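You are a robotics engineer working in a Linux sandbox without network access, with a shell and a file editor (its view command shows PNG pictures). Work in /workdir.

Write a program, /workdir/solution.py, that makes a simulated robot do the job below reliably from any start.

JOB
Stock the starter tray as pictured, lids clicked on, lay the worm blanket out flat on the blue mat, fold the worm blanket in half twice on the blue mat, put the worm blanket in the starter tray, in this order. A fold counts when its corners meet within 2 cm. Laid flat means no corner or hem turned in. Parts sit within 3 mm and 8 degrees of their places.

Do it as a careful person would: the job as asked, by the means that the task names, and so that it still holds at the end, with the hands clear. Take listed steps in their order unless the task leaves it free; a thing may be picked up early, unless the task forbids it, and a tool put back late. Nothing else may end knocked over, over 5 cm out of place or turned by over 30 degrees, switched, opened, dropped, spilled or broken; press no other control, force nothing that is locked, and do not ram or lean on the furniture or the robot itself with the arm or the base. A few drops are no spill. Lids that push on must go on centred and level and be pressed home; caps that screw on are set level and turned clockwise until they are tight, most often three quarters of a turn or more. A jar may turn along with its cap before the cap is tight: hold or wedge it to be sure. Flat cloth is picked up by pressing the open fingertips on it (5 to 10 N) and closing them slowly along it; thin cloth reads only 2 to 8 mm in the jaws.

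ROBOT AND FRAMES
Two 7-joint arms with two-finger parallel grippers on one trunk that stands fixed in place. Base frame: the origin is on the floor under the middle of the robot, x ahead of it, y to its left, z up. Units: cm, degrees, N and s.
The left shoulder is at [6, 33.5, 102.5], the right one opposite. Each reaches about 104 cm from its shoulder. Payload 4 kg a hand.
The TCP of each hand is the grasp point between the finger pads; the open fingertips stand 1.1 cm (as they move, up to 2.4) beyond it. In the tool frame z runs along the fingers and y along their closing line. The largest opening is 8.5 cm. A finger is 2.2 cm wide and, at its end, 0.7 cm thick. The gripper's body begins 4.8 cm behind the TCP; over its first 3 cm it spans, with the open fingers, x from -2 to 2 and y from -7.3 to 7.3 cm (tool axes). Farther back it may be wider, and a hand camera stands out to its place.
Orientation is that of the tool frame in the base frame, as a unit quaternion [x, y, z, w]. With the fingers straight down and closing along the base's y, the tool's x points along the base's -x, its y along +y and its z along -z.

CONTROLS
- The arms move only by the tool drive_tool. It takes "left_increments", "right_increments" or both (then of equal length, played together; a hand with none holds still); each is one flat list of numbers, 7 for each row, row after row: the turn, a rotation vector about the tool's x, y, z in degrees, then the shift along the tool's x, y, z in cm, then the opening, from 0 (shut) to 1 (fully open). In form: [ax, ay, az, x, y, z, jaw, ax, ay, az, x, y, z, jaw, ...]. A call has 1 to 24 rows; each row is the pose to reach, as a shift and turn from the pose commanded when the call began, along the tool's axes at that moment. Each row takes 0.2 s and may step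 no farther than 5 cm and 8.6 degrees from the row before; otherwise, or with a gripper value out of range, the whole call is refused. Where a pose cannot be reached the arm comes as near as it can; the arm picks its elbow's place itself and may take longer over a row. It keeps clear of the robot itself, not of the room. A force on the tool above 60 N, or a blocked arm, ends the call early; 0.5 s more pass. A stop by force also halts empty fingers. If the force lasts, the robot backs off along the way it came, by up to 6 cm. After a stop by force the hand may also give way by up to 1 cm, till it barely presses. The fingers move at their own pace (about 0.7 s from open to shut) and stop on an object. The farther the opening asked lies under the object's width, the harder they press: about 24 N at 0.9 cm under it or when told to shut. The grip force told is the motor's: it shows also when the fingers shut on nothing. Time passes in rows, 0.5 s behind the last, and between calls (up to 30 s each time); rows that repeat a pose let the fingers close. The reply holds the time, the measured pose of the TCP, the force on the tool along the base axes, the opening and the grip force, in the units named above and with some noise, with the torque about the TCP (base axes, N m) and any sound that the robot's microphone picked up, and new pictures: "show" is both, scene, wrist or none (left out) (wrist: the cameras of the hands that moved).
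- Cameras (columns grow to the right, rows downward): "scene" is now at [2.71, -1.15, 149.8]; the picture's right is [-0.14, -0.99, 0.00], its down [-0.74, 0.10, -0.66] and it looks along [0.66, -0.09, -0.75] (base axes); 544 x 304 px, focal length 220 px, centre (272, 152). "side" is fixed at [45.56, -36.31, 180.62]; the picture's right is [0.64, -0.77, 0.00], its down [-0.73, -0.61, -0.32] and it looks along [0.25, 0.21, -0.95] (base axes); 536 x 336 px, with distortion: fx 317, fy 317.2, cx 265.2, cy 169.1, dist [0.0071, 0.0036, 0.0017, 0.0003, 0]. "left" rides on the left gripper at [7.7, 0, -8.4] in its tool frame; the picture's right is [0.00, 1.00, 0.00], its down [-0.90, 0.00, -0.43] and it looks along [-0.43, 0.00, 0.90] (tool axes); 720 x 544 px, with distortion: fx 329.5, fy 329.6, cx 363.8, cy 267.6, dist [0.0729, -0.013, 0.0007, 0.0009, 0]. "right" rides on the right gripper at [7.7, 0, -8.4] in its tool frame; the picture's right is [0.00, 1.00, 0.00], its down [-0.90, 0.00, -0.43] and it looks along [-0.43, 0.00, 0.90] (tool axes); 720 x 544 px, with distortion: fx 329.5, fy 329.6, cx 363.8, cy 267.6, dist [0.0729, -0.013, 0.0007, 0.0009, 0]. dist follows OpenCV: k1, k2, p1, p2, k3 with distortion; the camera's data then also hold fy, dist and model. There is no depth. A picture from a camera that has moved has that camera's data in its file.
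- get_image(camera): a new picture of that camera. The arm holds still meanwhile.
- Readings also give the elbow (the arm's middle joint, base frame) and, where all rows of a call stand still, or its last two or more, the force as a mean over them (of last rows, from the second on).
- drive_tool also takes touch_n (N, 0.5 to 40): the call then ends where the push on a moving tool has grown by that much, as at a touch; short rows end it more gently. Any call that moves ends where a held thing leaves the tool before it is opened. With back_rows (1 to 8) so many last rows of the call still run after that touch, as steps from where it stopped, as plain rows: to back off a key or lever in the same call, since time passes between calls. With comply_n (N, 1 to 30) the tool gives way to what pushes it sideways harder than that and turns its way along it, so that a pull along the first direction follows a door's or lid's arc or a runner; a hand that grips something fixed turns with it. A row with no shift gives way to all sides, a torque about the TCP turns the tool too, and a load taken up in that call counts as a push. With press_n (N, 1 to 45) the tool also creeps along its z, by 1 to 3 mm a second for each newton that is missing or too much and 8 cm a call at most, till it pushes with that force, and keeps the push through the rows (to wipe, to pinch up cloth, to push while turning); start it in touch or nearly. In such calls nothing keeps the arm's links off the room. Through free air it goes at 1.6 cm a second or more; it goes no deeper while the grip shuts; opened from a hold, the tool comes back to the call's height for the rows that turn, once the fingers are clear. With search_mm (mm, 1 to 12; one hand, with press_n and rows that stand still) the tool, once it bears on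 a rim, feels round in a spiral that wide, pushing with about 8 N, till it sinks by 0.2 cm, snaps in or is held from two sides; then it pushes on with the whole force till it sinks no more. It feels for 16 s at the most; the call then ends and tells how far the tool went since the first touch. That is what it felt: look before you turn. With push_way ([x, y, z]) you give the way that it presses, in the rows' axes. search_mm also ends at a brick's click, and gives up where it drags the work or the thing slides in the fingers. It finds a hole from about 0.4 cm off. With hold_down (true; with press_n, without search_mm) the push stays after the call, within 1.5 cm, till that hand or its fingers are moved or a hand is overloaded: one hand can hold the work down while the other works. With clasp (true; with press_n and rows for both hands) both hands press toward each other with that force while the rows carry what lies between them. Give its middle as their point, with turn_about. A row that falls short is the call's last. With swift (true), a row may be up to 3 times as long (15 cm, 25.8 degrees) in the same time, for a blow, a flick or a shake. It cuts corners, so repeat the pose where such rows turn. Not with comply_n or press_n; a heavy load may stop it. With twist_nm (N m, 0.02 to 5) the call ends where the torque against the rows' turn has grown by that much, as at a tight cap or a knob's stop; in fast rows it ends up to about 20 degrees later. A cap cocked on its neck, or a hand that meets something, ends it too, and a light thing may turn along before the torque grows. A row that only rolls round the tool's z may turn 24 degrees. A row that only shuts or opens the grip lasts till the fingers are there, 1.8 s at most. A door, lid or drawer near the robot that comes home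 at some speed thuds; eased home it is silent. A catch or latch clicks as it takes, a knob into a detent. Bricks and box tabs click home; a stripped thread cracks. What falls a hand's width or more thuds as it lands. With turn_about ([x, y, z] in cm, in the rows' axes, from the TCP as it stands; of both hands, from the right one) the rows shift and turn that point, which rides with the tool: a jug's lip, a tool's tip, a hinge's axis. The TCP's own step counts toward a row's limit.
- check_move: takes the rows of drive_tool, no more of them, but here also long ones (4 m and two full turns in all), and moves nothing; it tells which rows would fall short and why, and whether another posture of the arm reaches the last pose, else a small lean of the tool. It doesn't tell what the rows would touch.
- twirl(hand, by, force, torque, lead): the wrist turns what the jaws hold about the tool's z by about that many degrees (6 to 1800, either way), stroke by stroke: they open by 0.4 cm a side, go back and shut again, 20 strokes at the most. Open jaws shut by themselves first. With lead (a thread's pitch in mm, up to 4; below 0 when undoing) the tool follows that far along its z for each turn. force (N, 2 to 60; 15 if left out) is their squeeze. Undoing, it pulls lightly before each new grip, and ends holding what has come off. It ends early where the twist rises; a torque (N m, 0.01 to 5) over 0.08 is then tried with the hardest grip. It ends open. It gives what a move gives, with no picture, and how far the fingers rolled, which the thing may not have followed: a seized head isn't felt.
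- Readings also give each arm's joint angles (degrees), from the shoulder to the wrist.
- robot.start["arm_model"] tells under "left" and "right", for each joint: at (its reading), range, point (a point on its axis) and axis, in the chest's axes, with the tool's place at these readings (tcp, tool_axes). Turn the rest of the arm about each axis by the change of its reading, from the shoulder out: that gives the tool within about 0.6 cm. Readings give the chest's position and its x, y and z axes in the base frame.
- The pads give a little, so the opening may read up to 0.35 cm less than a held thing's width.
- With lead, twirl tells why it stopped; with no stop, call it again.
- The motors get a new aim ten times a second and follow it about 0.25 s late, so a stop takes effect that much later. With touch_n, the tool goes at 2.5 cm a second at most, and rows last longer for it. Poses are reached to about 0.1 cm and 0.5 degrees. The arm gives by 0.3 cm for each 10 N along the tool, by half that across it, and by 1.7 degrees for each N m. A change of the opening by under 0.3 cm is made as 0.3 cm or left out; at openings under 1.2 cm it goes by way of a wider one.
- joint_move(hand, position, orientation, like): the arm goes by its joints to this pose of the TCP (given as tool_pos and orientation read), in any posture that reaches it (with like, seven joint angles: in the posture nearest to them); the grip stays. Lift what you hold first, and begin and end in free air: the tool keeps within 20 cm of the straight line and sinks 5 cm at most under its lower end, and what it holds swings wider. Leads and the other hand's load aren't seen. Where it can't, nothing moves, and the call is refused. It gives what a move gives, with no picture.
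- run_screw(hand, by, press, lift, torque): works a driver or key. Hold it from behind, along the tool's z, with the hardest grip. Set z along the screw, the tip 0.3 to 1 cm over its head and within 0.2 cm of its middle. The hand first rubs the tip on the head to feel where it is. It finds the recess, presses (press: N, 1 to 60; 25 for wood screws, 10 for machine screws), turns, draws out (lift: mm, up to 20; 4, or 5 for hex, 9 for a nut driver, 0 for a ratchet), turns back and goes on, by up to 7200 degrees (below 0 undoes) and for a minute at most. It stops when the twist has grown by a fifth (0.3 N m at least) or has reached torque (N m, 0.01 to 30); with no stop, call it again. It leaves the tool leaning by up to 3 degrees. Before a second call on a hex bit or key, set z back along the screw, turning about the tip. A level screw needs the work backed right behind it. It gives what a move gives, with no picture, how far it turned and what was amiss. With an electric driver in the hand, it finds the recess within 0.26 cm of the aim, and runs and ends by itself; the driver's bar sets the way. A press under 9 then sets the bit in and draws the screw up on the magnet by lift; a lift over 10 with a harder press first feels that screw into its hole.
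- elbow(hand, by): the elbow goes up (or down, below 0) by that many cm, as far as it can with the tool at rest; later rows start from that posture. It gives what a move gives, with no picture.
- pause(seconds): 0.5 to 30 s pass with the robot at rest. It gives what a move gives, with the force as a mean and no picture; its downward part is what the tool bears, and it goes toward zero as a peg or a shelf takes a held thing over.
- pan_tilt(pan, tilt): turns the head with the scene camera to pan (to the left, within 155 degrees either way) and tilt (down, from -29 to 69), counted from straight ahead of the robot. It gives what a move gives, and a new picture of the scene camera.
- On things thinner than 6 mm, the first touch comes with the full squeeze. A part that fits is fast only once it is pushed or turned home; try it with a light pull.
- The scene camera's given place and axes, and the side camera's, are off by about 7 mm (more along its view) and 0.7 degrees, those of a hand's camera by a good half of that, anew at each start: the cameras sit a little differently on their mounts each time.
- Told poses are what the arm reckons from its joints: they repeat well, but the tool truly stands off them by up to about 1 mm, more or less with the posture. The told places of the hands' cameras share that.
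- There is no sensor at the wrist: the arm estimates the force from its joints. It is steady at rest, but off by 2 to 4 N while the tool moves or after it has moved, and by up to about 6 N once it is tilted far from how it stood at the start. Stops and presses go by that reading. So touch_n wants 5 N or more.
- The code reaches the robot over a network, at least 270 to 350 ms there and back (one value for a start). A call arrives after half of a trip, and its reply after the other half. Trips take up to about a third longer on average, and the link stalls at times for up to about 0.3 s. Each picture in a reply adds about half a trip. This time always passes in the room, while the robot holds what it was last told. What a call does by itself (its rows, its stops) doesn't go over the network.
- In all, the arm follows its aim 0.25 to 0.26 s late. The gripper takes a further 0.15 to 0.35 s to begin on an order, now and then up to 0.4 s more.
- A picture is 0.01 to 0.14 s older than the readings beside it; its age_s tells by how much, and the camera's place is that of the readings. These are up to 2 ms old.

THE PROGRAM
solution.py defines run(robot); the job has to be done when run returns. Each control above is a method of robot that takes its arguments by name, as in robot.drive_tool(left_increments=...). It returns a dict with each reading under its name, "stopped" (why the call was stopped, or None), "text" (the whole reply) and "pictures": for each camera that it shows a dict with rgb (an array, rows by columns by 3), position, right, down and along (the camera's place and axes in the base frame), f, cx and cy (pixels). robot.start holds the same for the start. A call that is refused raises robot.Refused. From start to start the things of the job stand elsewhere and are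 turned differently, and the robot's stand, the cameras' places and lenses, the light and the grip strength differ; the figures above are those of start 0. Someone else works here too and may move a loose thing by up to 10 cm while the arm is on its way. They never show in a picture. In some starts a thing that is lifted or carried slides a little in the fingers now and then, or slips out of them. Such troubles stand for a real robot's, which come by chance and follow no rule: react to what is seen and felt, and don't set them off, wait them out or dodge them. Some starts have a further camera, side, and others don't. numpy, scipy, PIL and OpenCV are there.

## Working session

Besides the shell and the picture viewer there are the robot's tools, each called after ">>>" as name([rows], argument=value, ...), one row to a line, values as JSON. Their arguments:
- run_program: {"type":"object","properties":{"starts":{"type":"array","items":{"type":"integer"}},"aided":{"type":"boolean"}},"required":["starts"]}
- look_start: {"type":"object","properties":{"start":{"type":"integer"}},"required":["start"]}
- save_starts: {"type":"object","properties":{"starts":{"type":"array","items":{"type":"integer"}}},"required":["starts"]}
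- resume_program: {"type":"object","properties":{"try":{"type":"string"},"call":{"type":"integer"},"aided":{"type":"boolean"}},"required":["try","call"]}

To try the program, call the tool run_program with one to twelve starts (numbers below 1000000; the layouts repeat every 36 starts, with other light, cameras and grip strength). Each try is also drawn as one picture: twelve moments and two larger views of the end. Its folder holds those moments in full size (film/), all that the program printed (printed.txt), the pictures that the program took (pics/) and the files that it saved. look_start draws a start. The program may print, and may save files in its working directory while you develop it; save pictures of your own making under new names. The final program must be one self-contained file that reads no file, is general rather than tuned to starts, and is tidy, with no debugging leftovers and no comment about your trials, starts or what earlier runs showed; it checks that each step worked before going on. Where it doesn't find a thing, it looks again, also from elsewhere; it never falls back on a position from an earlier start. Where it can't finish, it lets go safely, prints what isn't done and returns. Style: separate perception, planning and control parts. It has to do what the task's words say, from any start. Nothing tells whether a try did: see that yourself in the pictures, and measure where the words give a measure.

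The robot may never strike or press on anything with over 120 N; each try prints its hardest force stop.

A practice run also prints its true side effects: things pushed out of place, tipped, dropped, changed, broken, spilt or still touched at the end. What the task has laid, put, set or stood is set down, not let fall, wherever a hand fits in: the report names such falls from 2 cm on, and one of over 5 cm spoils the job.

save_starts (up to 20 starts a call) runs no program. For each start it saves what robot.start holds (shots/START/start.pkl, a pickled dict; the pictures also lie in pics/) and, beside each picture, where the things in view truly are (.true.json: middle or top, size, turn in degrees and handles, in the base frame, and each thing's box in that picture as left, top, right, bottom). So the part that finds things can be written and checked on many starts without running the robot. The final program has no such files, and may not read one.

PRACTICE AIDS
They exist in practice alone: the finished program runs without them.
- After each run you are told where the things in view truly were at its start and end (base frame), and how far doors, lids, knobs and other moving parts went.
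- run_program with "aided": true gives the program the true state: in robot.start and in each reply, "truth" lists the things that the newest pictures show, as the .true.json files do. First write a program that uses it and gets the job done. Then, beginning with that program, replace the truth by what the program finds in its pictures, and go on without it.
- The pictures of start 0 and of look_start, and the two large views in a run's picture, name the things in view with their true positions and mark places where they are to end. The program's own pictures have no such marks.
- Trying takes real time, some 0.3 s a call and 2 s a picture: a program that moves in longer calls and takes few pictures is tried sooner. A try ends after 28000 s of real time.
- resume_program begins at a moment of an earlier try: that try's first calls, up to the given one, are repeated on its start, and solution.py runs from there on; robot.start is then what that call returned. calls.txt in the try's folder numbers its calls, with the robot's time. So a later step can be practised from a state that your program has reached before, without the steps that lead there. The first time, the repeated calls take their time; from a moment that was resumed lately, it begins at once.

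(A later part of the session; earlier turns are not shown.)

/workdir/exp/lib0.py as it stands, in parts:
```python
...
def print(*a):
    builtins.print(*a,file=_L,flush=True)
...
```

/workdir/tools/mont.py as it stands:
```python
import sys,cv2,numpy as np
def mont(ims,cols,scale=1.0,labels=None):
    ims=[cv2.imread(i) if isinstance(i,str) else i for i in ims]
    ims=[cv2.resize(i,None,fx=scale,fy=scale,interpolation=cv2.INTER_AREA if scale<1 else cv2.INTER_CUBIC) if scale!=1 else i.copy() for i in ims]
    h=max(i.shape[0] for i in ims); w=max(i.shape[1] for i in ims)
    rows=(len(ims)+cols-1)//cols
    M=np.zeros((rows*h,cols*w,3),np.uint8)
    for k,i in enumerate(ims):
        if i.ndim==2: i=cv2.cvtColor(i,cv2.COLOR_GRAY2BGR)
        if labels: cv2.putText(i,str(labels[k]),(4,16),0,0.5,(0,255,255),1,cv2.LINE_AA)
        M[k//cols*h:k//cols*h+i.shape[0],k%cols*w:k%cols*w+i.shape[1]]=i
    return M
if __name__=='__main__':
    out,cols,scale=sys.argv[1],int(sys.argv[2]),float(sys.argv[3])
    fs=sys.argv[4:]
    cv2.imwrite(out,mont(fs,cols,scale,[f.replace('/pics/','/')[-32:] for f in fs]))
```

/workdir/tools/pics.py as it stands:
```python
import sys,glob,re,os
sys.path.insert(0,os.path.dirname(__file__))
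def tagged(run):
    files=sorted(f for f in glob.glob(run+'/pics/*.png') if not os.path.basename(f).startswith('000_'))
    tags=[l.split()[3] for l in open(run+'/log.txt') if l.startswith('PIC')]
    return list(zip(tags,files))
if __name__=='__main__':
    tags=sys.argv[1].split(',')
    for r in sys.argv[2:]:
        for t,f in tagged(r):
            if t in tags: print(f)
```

View /workdir/v/a.png

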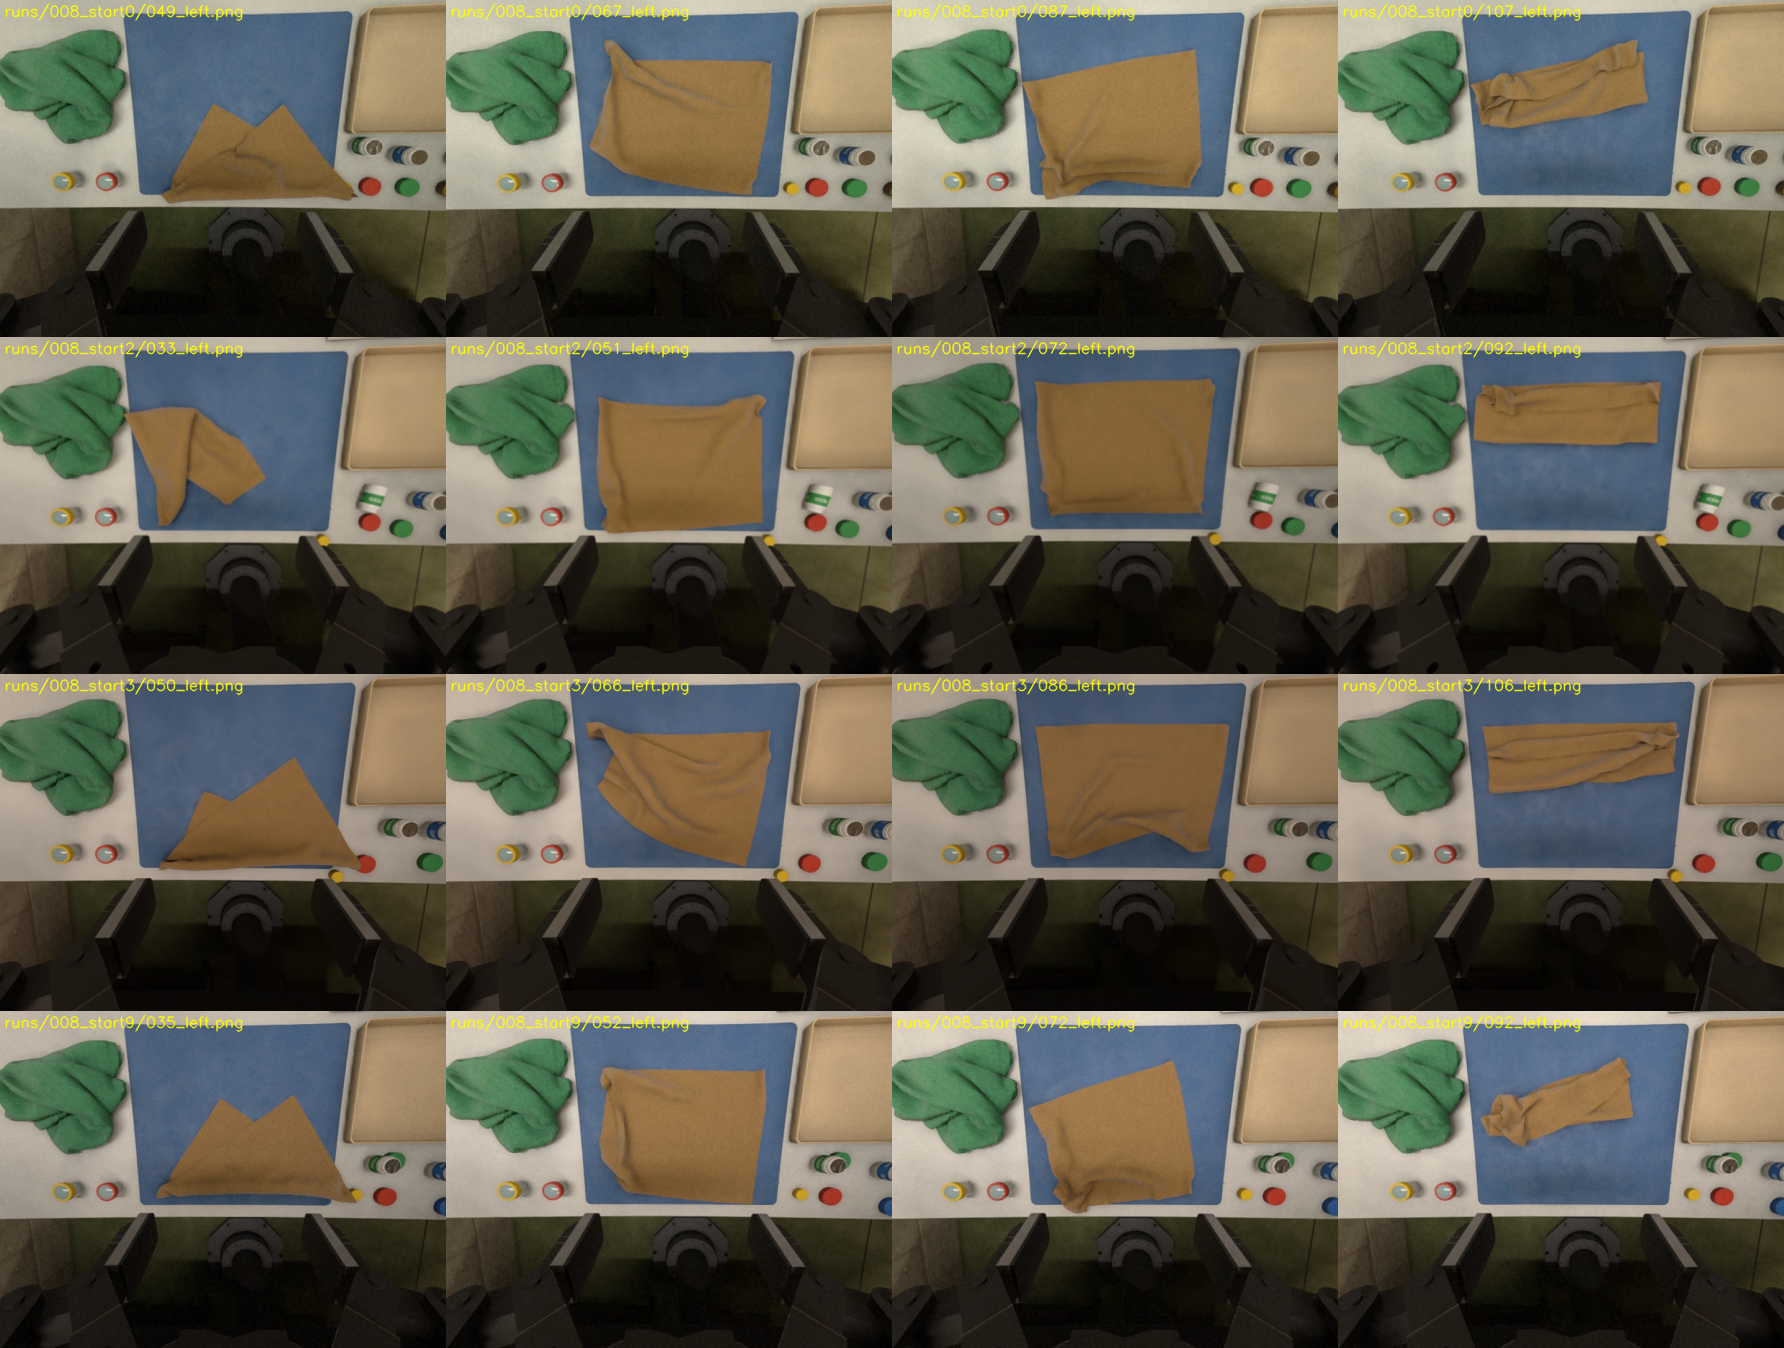

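```bash
cd /workdir; cat > /tmp/a.py <<'E'
import sys; sys.path.insert(0,'tools')
from pics import tagged
from mont import mont
import cv2
ims=[];lab=[]
for s in (2,3,0):
    for t,f in tagged(f'runs/008_start{s}'):
        if t in('pinched','opened','over'):
            ims.append(cv2.imread(f)[200:500,190:540]); lab.append(f'{s} {t} {f[-13:-4]}')
cv2.imwrite('v/a.png',mont(ims,5,1.0,lab))
E
python /tmp/a.py; grep -A45 PASS1 runs/008_start2/log.txt | cut -c1-200
```

```text
  TRUE PASS1 [[55.7, -9.2, 74.3], [54.7, 27.2, 74.3], [80.4, 24.9, 74.3], [81.2, -7.3, 74.3]] open 0.89 top 76.9 dist [36.4 25.8 32.2 25.6 42.1 43.5]
VARIANT ridge press ridge
spec left ridge [56.08 25.89] -43.42633594589746 20
spec right ridge [57.01 -7.82] 46.573664054102565 20
touch t 108/275 left tip [56.22 25.83 74.44] F [-1.4  1.2  4.9] w 4.4 g 1.2 q [-14  44 -18 112  -6  12  51]
touch t 108/275 right tip [57.1  -7.88 74.4 ] F [0.3 1.3 6.9] w 4.44 g 0.2 q [ 10  46 -17 102  14  15  14]
pinch t 120/316 left tip [56.14 25.57 74.64] F [-2.9 -2.1  7.3] w 0.28 g 9.8 q [-14  44 -19 111  -6  12  52]
pinch t 120/316 right tip [57.02 -7.81 74.61] F [-1.4  1.8  6.6] w 0.2 g 8.5 q [ 10  46 -17 102  13  15  14]
eased t 122/321 left tip [56.24 25.68 74.82] F [-0.2 -2.8  0.6] w 0.24 g 9.1 q [-14  43 -19 111  -6  13  51]
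eased t 122/321 right tip [57.08 -7.87 74.84] F [-0.2  4.1  1.6] w 0.24 g 8.9 q [ 10  46 -17 102  13  15  14]
  TRUE pinched [[55.8, -9.1, 74.5], [55.4, 26.5, 74.9], [80.4, 24.9, 74.3], [81.2, -7.3, 74.3]] open 0.83 top 76.8 dist [35.6 25.1 32.2 25.5 42.  42.5]
PIC 6 left pinched [[55.8, -9.1, 74.5], [55.4, 26.5, 74.9], [80.4, 24.9, 74.3], [81.2, -7.3, 74.3]]
PIC 7 right pinched [[55.8, -9.1, 74.5], [55.4, 26.5, 74.9], [80.4, 24.9, 74.3], [81.2, -7.3, 74.3]]
  TRUE hang [[82.0, -8.1, 101.5], [82.1, 27.2, 102.0], [80.6, 27.1, 80.7], [83.1, -6.6, 78.3]] open 0.14 top 103.5 dist [35.3 21.4 33.9 23.3 40.9 41.3]
  TRUE laid [[57.4, -8.0, 74.3], [57.3, 27.1, 74.8], [82.7, 25.1, 74.3], [83.4, -6.9, 74.3]] open 0.88 top 76.8 dist [35.1 25.5 32.  26.  41.7 42.9]
PIC 8 left opened [[57.2, -7.8, 74.9], [57.4, 26.9, 75.2], [82.7, 25.1, 74.3], [83.4, -6.9, 74.3]]
PIC 9 right opened [[57.2, -7.8, 74.9], [57.4, 26.9, 75.2], [82.7, 25.1, 74.3], [83.4, -6.9, 74.3]]
  TRUE opened [[57.2, -7.8, 74.9], [57.4, 26.9, 75.2], [82.7, 25.1, 74.3], [83.4, -6.9, 74.3]] open 0.91 top 76.6 dist [34.7 25.4 32.  26.2 41.6 42.7]
PIC 10 left pass2 [[57.2, -7.8, 74.9], [57.4, 26.9, 75.2], [82.7, 25.1, 74.3], [83.4, -6.9, 74.3]]
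  TRUE PASS2 [[57.2, -7.8, 74.9], [57.4, 26.9, 75.2], [82.7, 25.1, 74.3], [83.4, -6.9, 74.3]] open 0.91 top 76.6 dist [34.7 25.4 32.  26.2 41.6 42.7]
spec left ridge [58.74 25.55] -45.33023138367951 20
spec right ridge [58.55 -6.46] 44.66976861632045 20
touch t 150/395 left tip [58.84 25.43 74.36] F [-1.1  2.   5.8] w 4.4 g 0.0 q [-11  45 -16 106 -11  16  57]
touch t 150/395 right tip [58.51 -6.44 74.41] F [-1.7 -0.8  5.7] w 4.4 g 0.6 q [ 13  47 -14  99  10  17  13]
pinch t 163/437 left tip [58.92 25.23 74.56] F [ 2.1 -1.6  5.6] w 0.36 g 10.2 q [-11  45 -16 106 -11  17  57]
pinch t 163/437 right tip [58.7  -6.42 74.65] F [0.8 0.7 5.7] w 0.2 g 40.8 q [ 13  47 -15  99  11  17  14]
eased t 164/442 left tip [58.92 25.3  74.6 ] F [ 2.4 -1.9  1. ] w 0.32 g 10.1 q [-11  45 -16 105 -11  17  57]
eased t 164/442 right tip [58.53 -6.35 74.78] F [-0.5  2.9  0.7] w 0.2 g 41.2 q [ 13  47 -15  99  10  17  14]
  TRUE pinched [[57.1, -7.7, 75.1], [57.7, 26.7, 75.4], [82.3, 25.4, 74.3], [83.4, -6.9, 74.3]] open 0.87 top 76.7 dist [34.4 24.7 32.3 26.3 41.6 42.3]
PIC 11 left pinched [[57.1, -7.7, 75.1], [57.7, 26.8, 75.4], [82.3, 25.4, 74.3], [83.4, -6.9, 74.3]]
PIC 12 right pinched [[57.1, -7.7, 75.1], [57.7, 26.8, 75.4], [82.3, 25.4, 74.3], [83.4, -6.9, 74.3]]
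  TRUE over [[80.6, -7.0, 76.0], [79.7, 25.3, 76.6], [82.3, 25.3, 74.3], [83.4, -6.9, 74.3]] open 0.41 top 77.2 dist [32.3  3.5 32.2  3.3 32.4 32.5]
over t 169/463 left tip [80.92 23.85 75.75] F [1.7 1.1 0.1] w 0.32 g 9.7 q [-2 66 -9 48 -7 52 49]
PIC 13 left over [[80.6, -7.0, 76.1], [79.7, 25.3, 76.6], [82.3, 25.3, 74.3], [83.4, -6.9, 74.3]]
over t 169/465 right tip [82.02 -5.72 75.66] F [ 2.8  2.4 -0.3] w 0.2 g 40.3 q [ 11  72 -18  37   9  53  26]
PIC 14 right over [[80.6, -7.0, 76.1], [79.7, 25.3, 76.6], [82.3, 25.3, 74.3], [83.4, -6.9, 74.3]]
PIC 15 left opened [[80.0, -7.3, 76.1], [79.3, 25.8, 75.6], [82.3, 25.3, 74.3], [83.4, -6.9, 74.3]]
PIC 16 right opened [[80.0, -7.3, 76.1], [79.3, 25.8, 75.6], [82.3, 25.3, 74.3], [83.4, -6.9, 74.3]]
  TRUE opened [[80.0, -7.3, 76.1], [79.3, 25.8, 75.6], [82.3, 25.3, 74.3], [83.4, -6.9, 74.3]] open 0.41 top 77.1 dist [33.1  3.3 32.2  3.9 32.7 33. ]
PIC 17 left fold1 [[80.0, -7.3, 76.1], [79.7, 25.8, 76.0], [82.3, 25.3, 74.3], [83.4, -6.9, 74.3]]
  TRUE FOLD1 [[80.0, -7.3, 76.1], [79.7, 25.8, 76.0], [82.3, 25.3, 74.3], [83.4, -6.9, 74.3]] open 0.41 top 77.0 dist [33.1  3.1 32.2  3.9 32.7 33. ]
```

View /workdir/v/a.png

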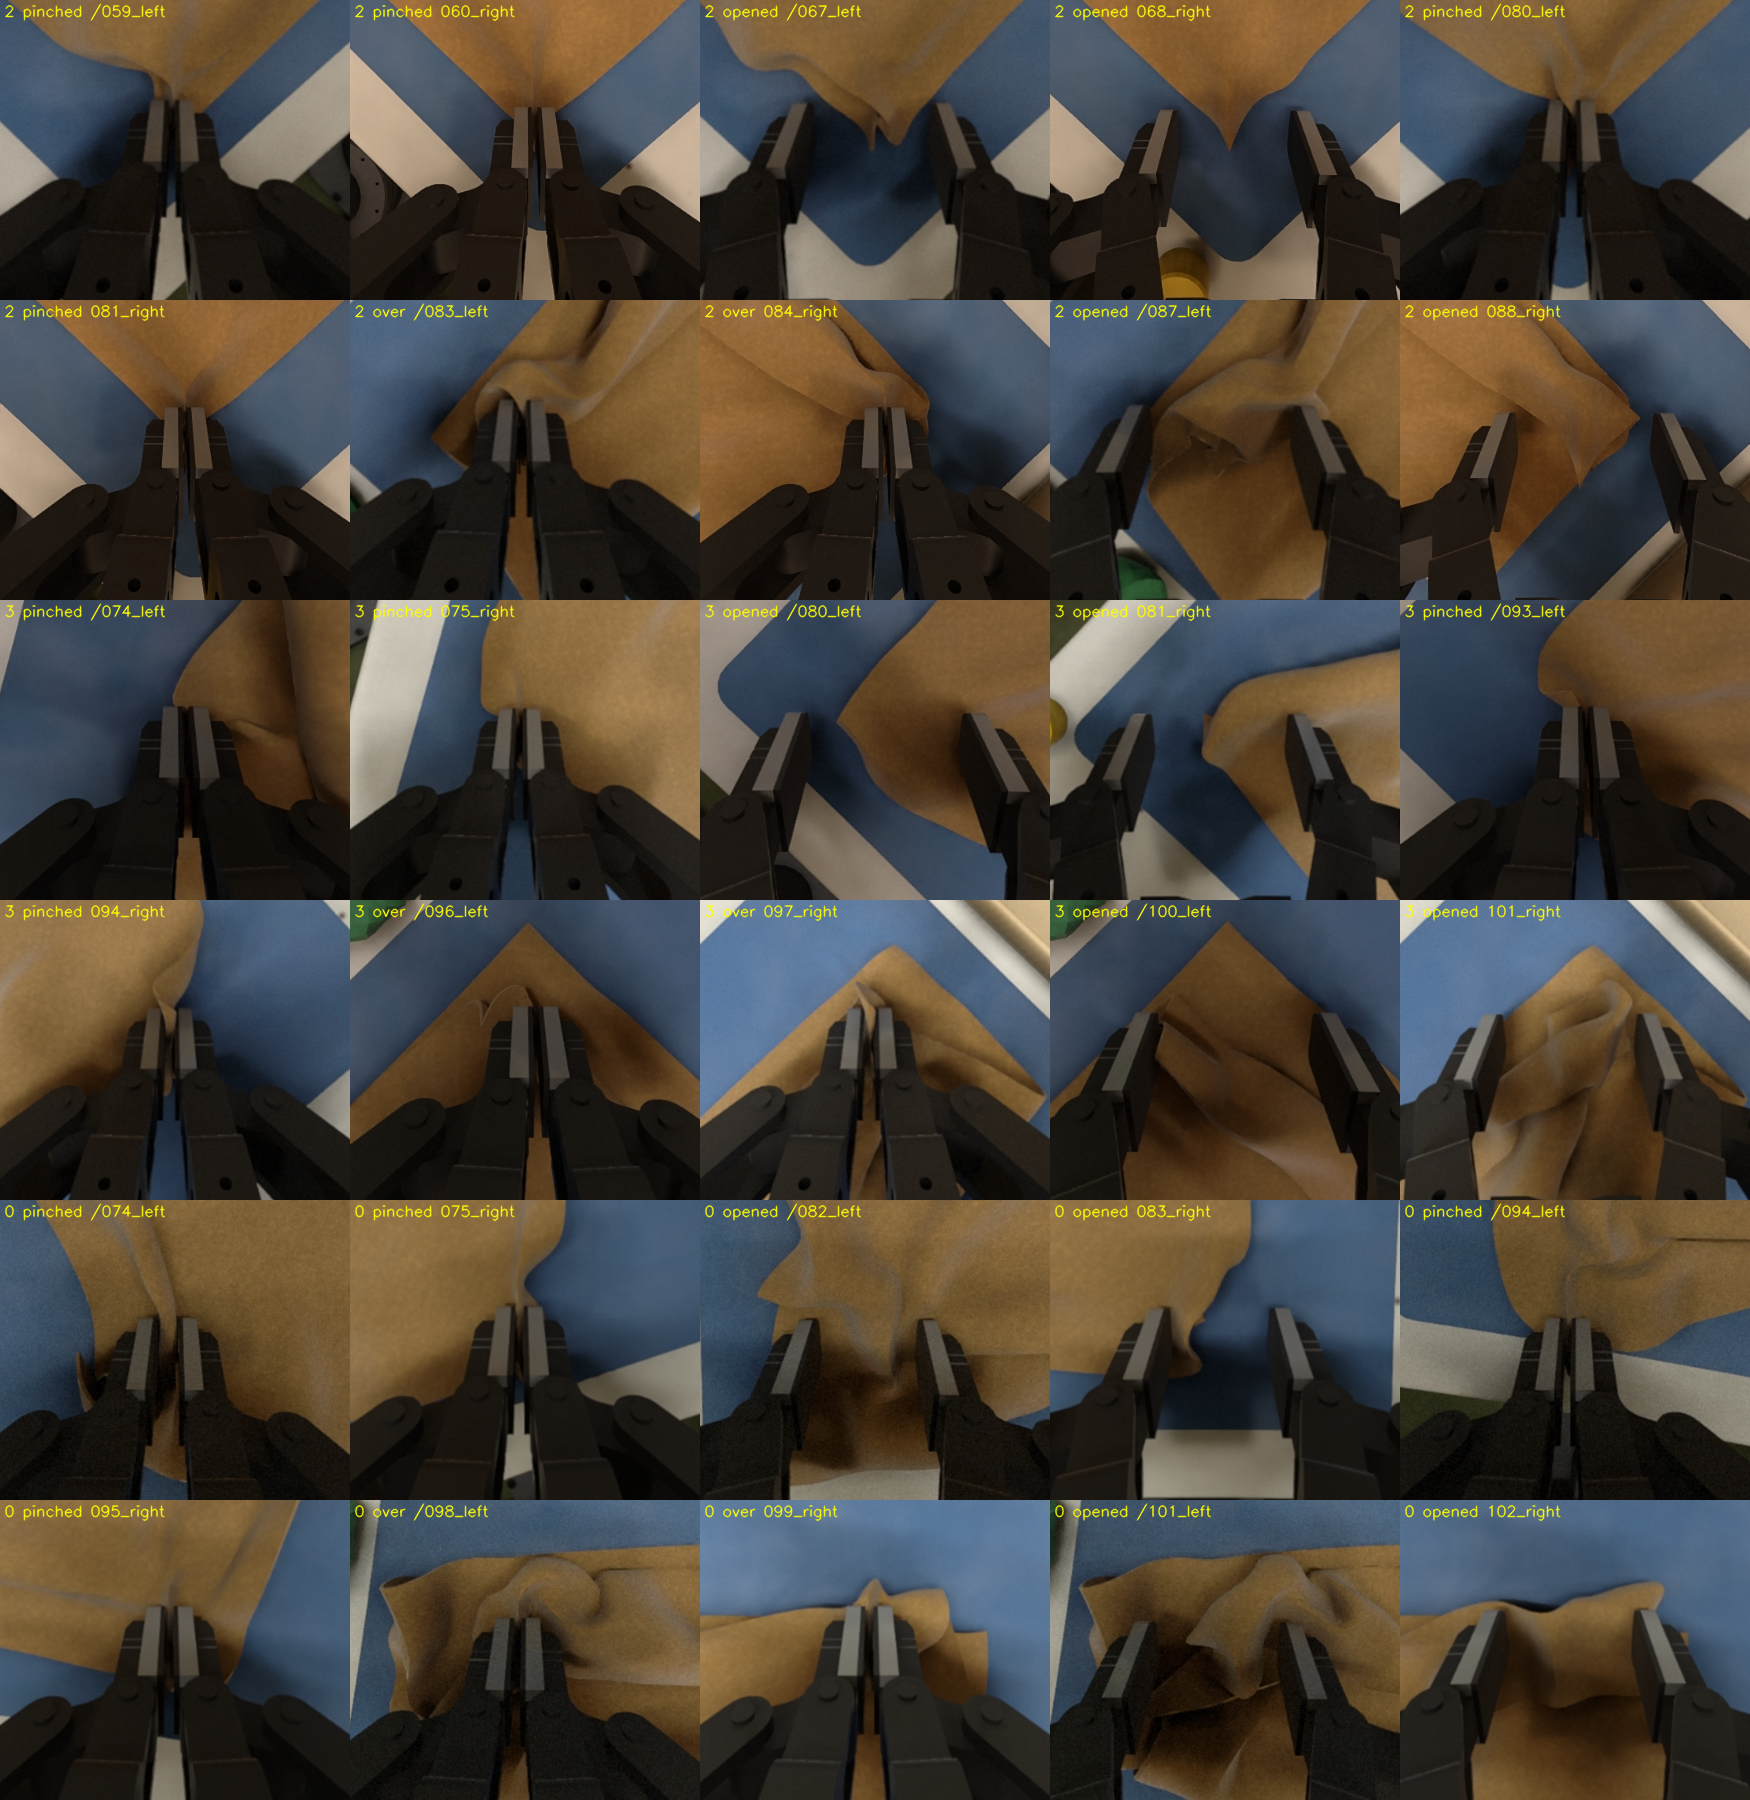

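```bash
cd /workdir; ls shots/4 shots/4/pics; python - <<'E'
import json,glob
for f in sorted(glob.glob('shots/4/**/*scene*.true.json',recursive=True)):
    d=json.load(open(f))
    for t in (d if isinstance(d,list) else d.get('things',d)): print(t)
E
cat tools/cam.py
```

```text
shots/4:
pics
start.pkl

shots/4/pics:
000_left.json
000_left.png
000_left.true.json
000_right.json
000_right.png
000_right.true.json
000_scene.json
000_scene.png
000_scene.true.json
000_side.json
000_side.png
000_side.true.json
{'name': 'green feed jar', 'centre': [57.4, -19.1, 76.7], 'size': [3.6, 3.6, 5.5], 'yaw': 126.0, 'tilt': 0, 'foot_top_z': [74.0, 79.5], 'box': [292, 152, 301, 166]}
{'name': 'blue grit jar', 'centre': [62.6, -27.2, 76.7], 'size': [3.6, 3.6, 5.5], 'yaw': -95.0, 'tilt': 0, 'foot_top_z': [74.0, 79.5], 'box': [307, 140, 317, 154]}
{'name': 'red lime jar', 'centre': [63.6, -33.0, 76.7], 'size': [3.6, 3.6, 5.5], 'yaw': -85.0, 'tilt': 0, 'foot_top_z': [74.0, 79.5], 'box': [320, 137, 330, 151]}
{'name': 'worm tea bottle', 'centre': [60.3, -38.9, 78.2], 'size': [3.6, 3.6, 8.5], 'yaw': -88.0, 'tilt': 0, 'foot_top_z': [74.0, 82.5], 'box': [335, 137, 347, 155]}
{'name': 'green jar lid', 'centre': [55.0, -26.6, 74.7], 'size': [3.9, 3.9, 1.4], 'yaw': -89.0, 'tilt': 0, 'foot_top_z': [74.0, 75.4], 'box': [310, 160, 320, 169]}
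{'name': 'blue jar lid', 'centre': [53.9, -37.4, 74.7], 'size': [3.9, 3.9, 1.4], 'yaw': -128.0, 'tilt': 0, 'foot_top_z': [74.0, 75.4], 'box': [336, 159, 347, 168]}
{'name': 'red jar lid', 'centre': [61.7, -1.0, 74.9], 'size': [3.9, 3.9, 1.4], 'yaw': -102.0, 'tilt': 0, 'foot_top_z': [74.2, 75.6], 'box': [246, 154, 256, 163]}
{'name': 'yellow bottle cap', 'centre': [56.3, -43.7, 74.8], 'size': [2.5, 2.5, 1.6], 'yaw': 88.0, 'tilt': 0, 'foot_top_z': [74.0, 75.6], 'box': [351, 154, 358, 161]}
{'name': 'worm blanket', 'centre': [72.6, 7.7, 76.2], 'corners': [[70.7, 20.1, 74.3], [70.2, -5.5, 74.9], [73.8, -5.2, 76.2], [77.2, 17.7, 74.8]], 'top_z': 80.5, 'own_corners': [[70.7, 10.3, 74.4], [70.2, -5.5, 74.9], [70.4, 14.7, 78.8], [73.8, 18.9, 75.0]], 'lies_open': 0.22, 'box': [199, 127, 260, 151]}
{'name': 'blue mat', 'top': [71.5, 9.5, 74.2], 'size': [43.0, 36.0], 'yaw': -90.0}
{'name': 'starter tray', 'top': [78.0, -26.3, 74.4], 'size': [25.6, 20.4], 'yaw': -90.0}
{'name': 'starter tray', 'centre': [78.0, -29.5, 75.5], 'size': [33.0, 21.5, 3.0], 'yaw': -90.0, 'tilt': 0, 'foot_top_z': [74.0, 77.0], 'box': [271, 104, 351, 146]}
{'name': 'red bug viewer', 'centre': [57.5, 36.0, 76.0], 'size': [3.8, 3.8, 4.0], 'yaw': -90.0, 'tilt': 0, 'foot_top_z': [74.0, 78.0], 'box': [149, 170, 162, 183]}
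import json,cv2,numpy as np
class Cam:
    def __init__(s,d):
        if isinstance(d,str):
            f=d; d=json.load(open(f[:-4]+'.json')); d['rgb']=cv2.imread(f)[:,:,::-1].copy()
        s.d=d; s.rgb=d['rgb']; s.p=np.array(d['position'],float); s.R=np.array([d['right'],d['down'],d['along']],float).T
        s.K=np.array([[d['f'],0,d['cx']],[0,d.get('fy',d['f']),d['cy']],[0,0,1.]]); s.dist=np.array(d.get('dist',[0]*5),float)
    def proj(s,P):
        Q=(np.asarray(P,float).reshape(-1,3)-s.p)@s.R
        return cv2.projectPoints(Q,np.zeros(3),np.zeros(3),s.K,s.dist)[0].reshape(-1,2)
    def ray(s,uv):
        n=cv2.undistortPoints(np.asarray(uv,float).reshape(-1,1,2),s.K,s.dist).reshape(-1,2)
        return np.c_[n,np.ones(len(n))]@s.R.T
    def plane(s,uv,z):
        r=s.ray(uv); return s.p+r*((z-s.p[2])/r[:,2])[:,None]
def tri(obs):
    A=np.zeros((3,3));b=np.zeros(3)
    for c,uv in obs:
        r=c.ray(uv)[0]; r/=np.linalg.norm(r); M=np.eye(3)-np.outer(r,r); A+=M;b+=M@c.p
    return np.linalg.solve(A,b)
```

View /workdir/start0/pics/000_side.png

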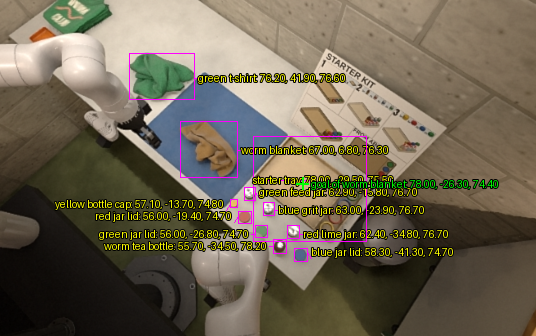

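```bash
cd /workdir; ls runs/003_start0/pics/*.png runs/004_start0/pics/*.png; cat exp/e1.py exp/e2.py; python tools/mont.py v/a.png 3 0.9 $(ls runs/003_start0/pics/*.png | grep -v 000_ | head -6)
```

```text
runs/003_start0/pics/000_left.png
runs/003_start0/pics/000_right.png
runs/003_start0/pics/000_scene.png
runs/003_start0/pics/000_side.png
runs/003_start0/pics/002_right.png
runs/003_start0/pics/005_right.png
runs/003_start0/pics/007_right.png
runs/003_start0/pics/010_right.png
runs/003_start0/pics/012_right.png
runs/003_start0/pics/014_right.png
runs/003_start0/pics/017_right.png
runs/003_start0/pics/019_left.png
runs/004_start0/pics/000_left.png
runs/004_start0/pics/000_right.png
runs/004_start0/pics/000_scene.png
runs/004_start0/pics/000_side.png
runs/004_start0/pics/002_left.png
runs/004_start0/pics/008_left.png
runs/004_start0/pics/010_left.png
runs/004_start0/pics/013_scene.png
runs/004_start0/pics/014_side.png
runs/004_start0/pics/016_right.png
runs/004_start0/pics/019_right.png
runs/004_start0/pics/021_right.png
runs/004_start0/pics/023_right.png
def run(robot):
    g=Rig(robot)
    t0=time.time()
    print([x for x in dir(robot) if not x.startswith('_')])
    g.go('right',[62,-30,108],orient(0,60),1); g.st('right'); print(g.last['text']); print(g.last.keys())
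    g.look('right'); print(g.rep['text']); print(g.rep.keys())
    g.go('right',[76,-30,104],orient(0,45),1); g.st('right'); g.look('right')
    g.go('right',[76,-42.5,86],orient(0,0),1); g.st('right'); g.look('right')
    g.go('right',[76,-42.5,92],orient(0,-25),1); g.st('right'); g.look('right')
    g.go('right',[60,-30,90],orient(0,0),1); g.st('right'); g.look('right')
    g.go('right',[52,-30,84],orient(0,25),1); g.st('right'); g.look('right')
    g.go('right',[60,-30,104],orient(0,-25),1); g.st('right'); g.look('right')
    g.go('left',[72,10,104],orient(0,-25),1); g.st('left'); g.look('left')
    print(g.rep['truth'] if 'truth' in g.rep else None)
    print(time.time()-t0)
def run(robot):
    g=Rig(robot); t0=time.time()
    c=blk(robot.start)
    # left hand takes the heap at a corner
    p=c[3]+np.array([0,-1.5,0])
    R=orient(90,0)
    g.move({'left':[([p[0],p[1],86],R,0.5)],'right':[([45,-30,105],orient(0,0),1)]}); g.st('left'); print(time.time()-t0)
    g.look('left')
    g.go('left',[p[0],p[1],78]); 
    g.go('left',[p[0],p[1],74.5],step=0.5,touch_n=6); g.st('left','touch'); print(g.last['text']); blk(g.last); print(time.time()-t0)
    g.go('left',None,None,0,nmin=10,hold=2,press_n=7); g.st('left','pinch'); blk(g.last); print(time.time()-t0)
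    g.look('left')
    g.go('left',[p[0],p[1],90],step=2); g.st('left','lift'); blk(g.last); print(time.time()-t0)
    g.look('left')
    g.go('left',[66,10,122],orient(90,0),step=3); g.st('left','lift'); blk(g.last); print(time.time()-t0)
    g.look('scene'); g.look('side')
    g.go('right',[55,-20,100],orient(70,65)); g.st('right'); blk(g.last); print(time.time()-t0)
    g.look('right'); blk(g.rep)
    for yaw in (45,0,-45):
        g.go('left',[66,10,122],orient(yaw,0)); g.st('left'); g.look('right'); blk(g.rep); print(time.time()-t0)
```

View /workdir/v/a.png

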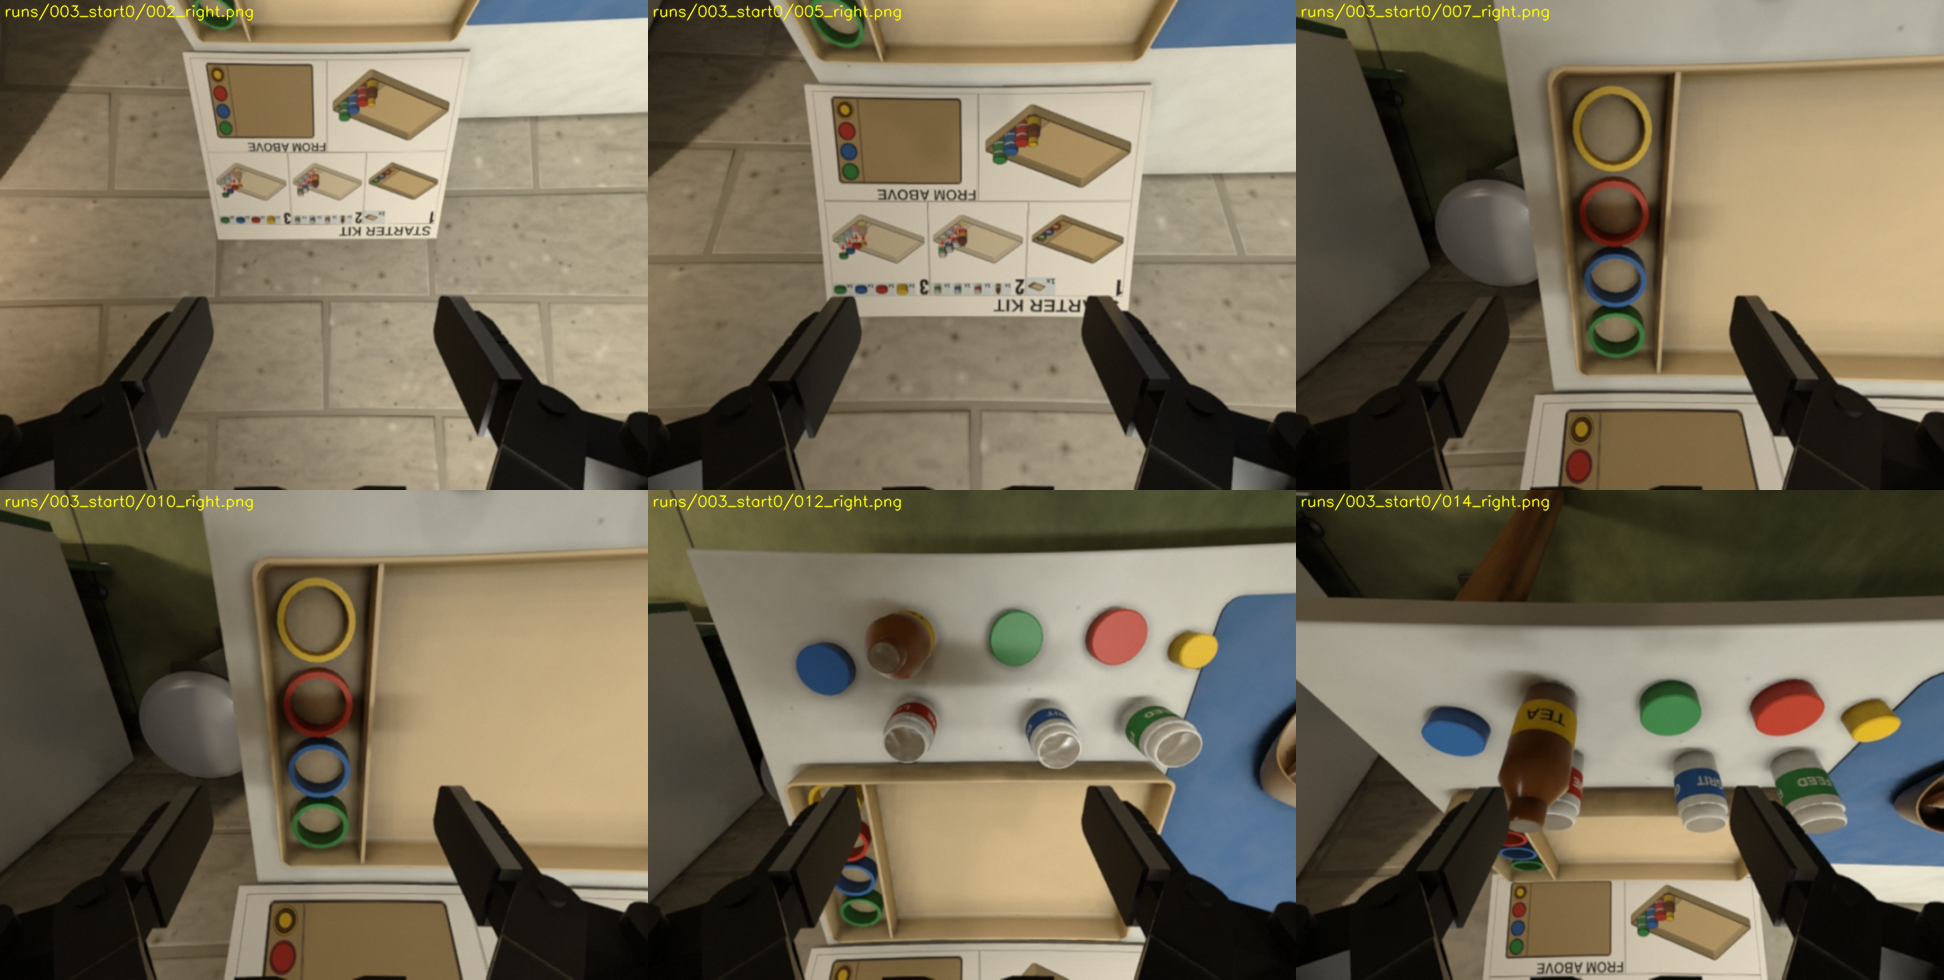

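```bash
cd /workdir; python - <<'E'
import cv2,sys
sys.path.insert(0,'tools')
from mont import mont
a=cv2.imread('runs/003_start0/pics/007_right.png')[60:430,260:450]
b=cv2.imread('runs/003_start0/pics/014_right.png')[170:400,110:680]
c=cv2.imread('runs/003_start0/pics/012_right.png')[100:330,120:690]
A=cv2.resize(a,None,fx=3,fy=3,interpolation=cv2.INTER_CUBIC)
import numpy as np
B=cv2.resize(np.vstack([b,c]),None,fx=2.4,fy=2.4,interpolation=cv2.INTER_CUBIC)
M=np.zeros((1110,A.shape[1]+B.shape[1],3),np.uint8); M[:A.shape[0],:A.shape[1]]=A; M[:B.shape[0],A.shape[1]:]=B
cv2.imwrite('v/a.png',M)
E
python tools/mont.py v/b.png 6 0.45 shots/{0..23}/pics/000_right.png
```

```text
(no output)
```

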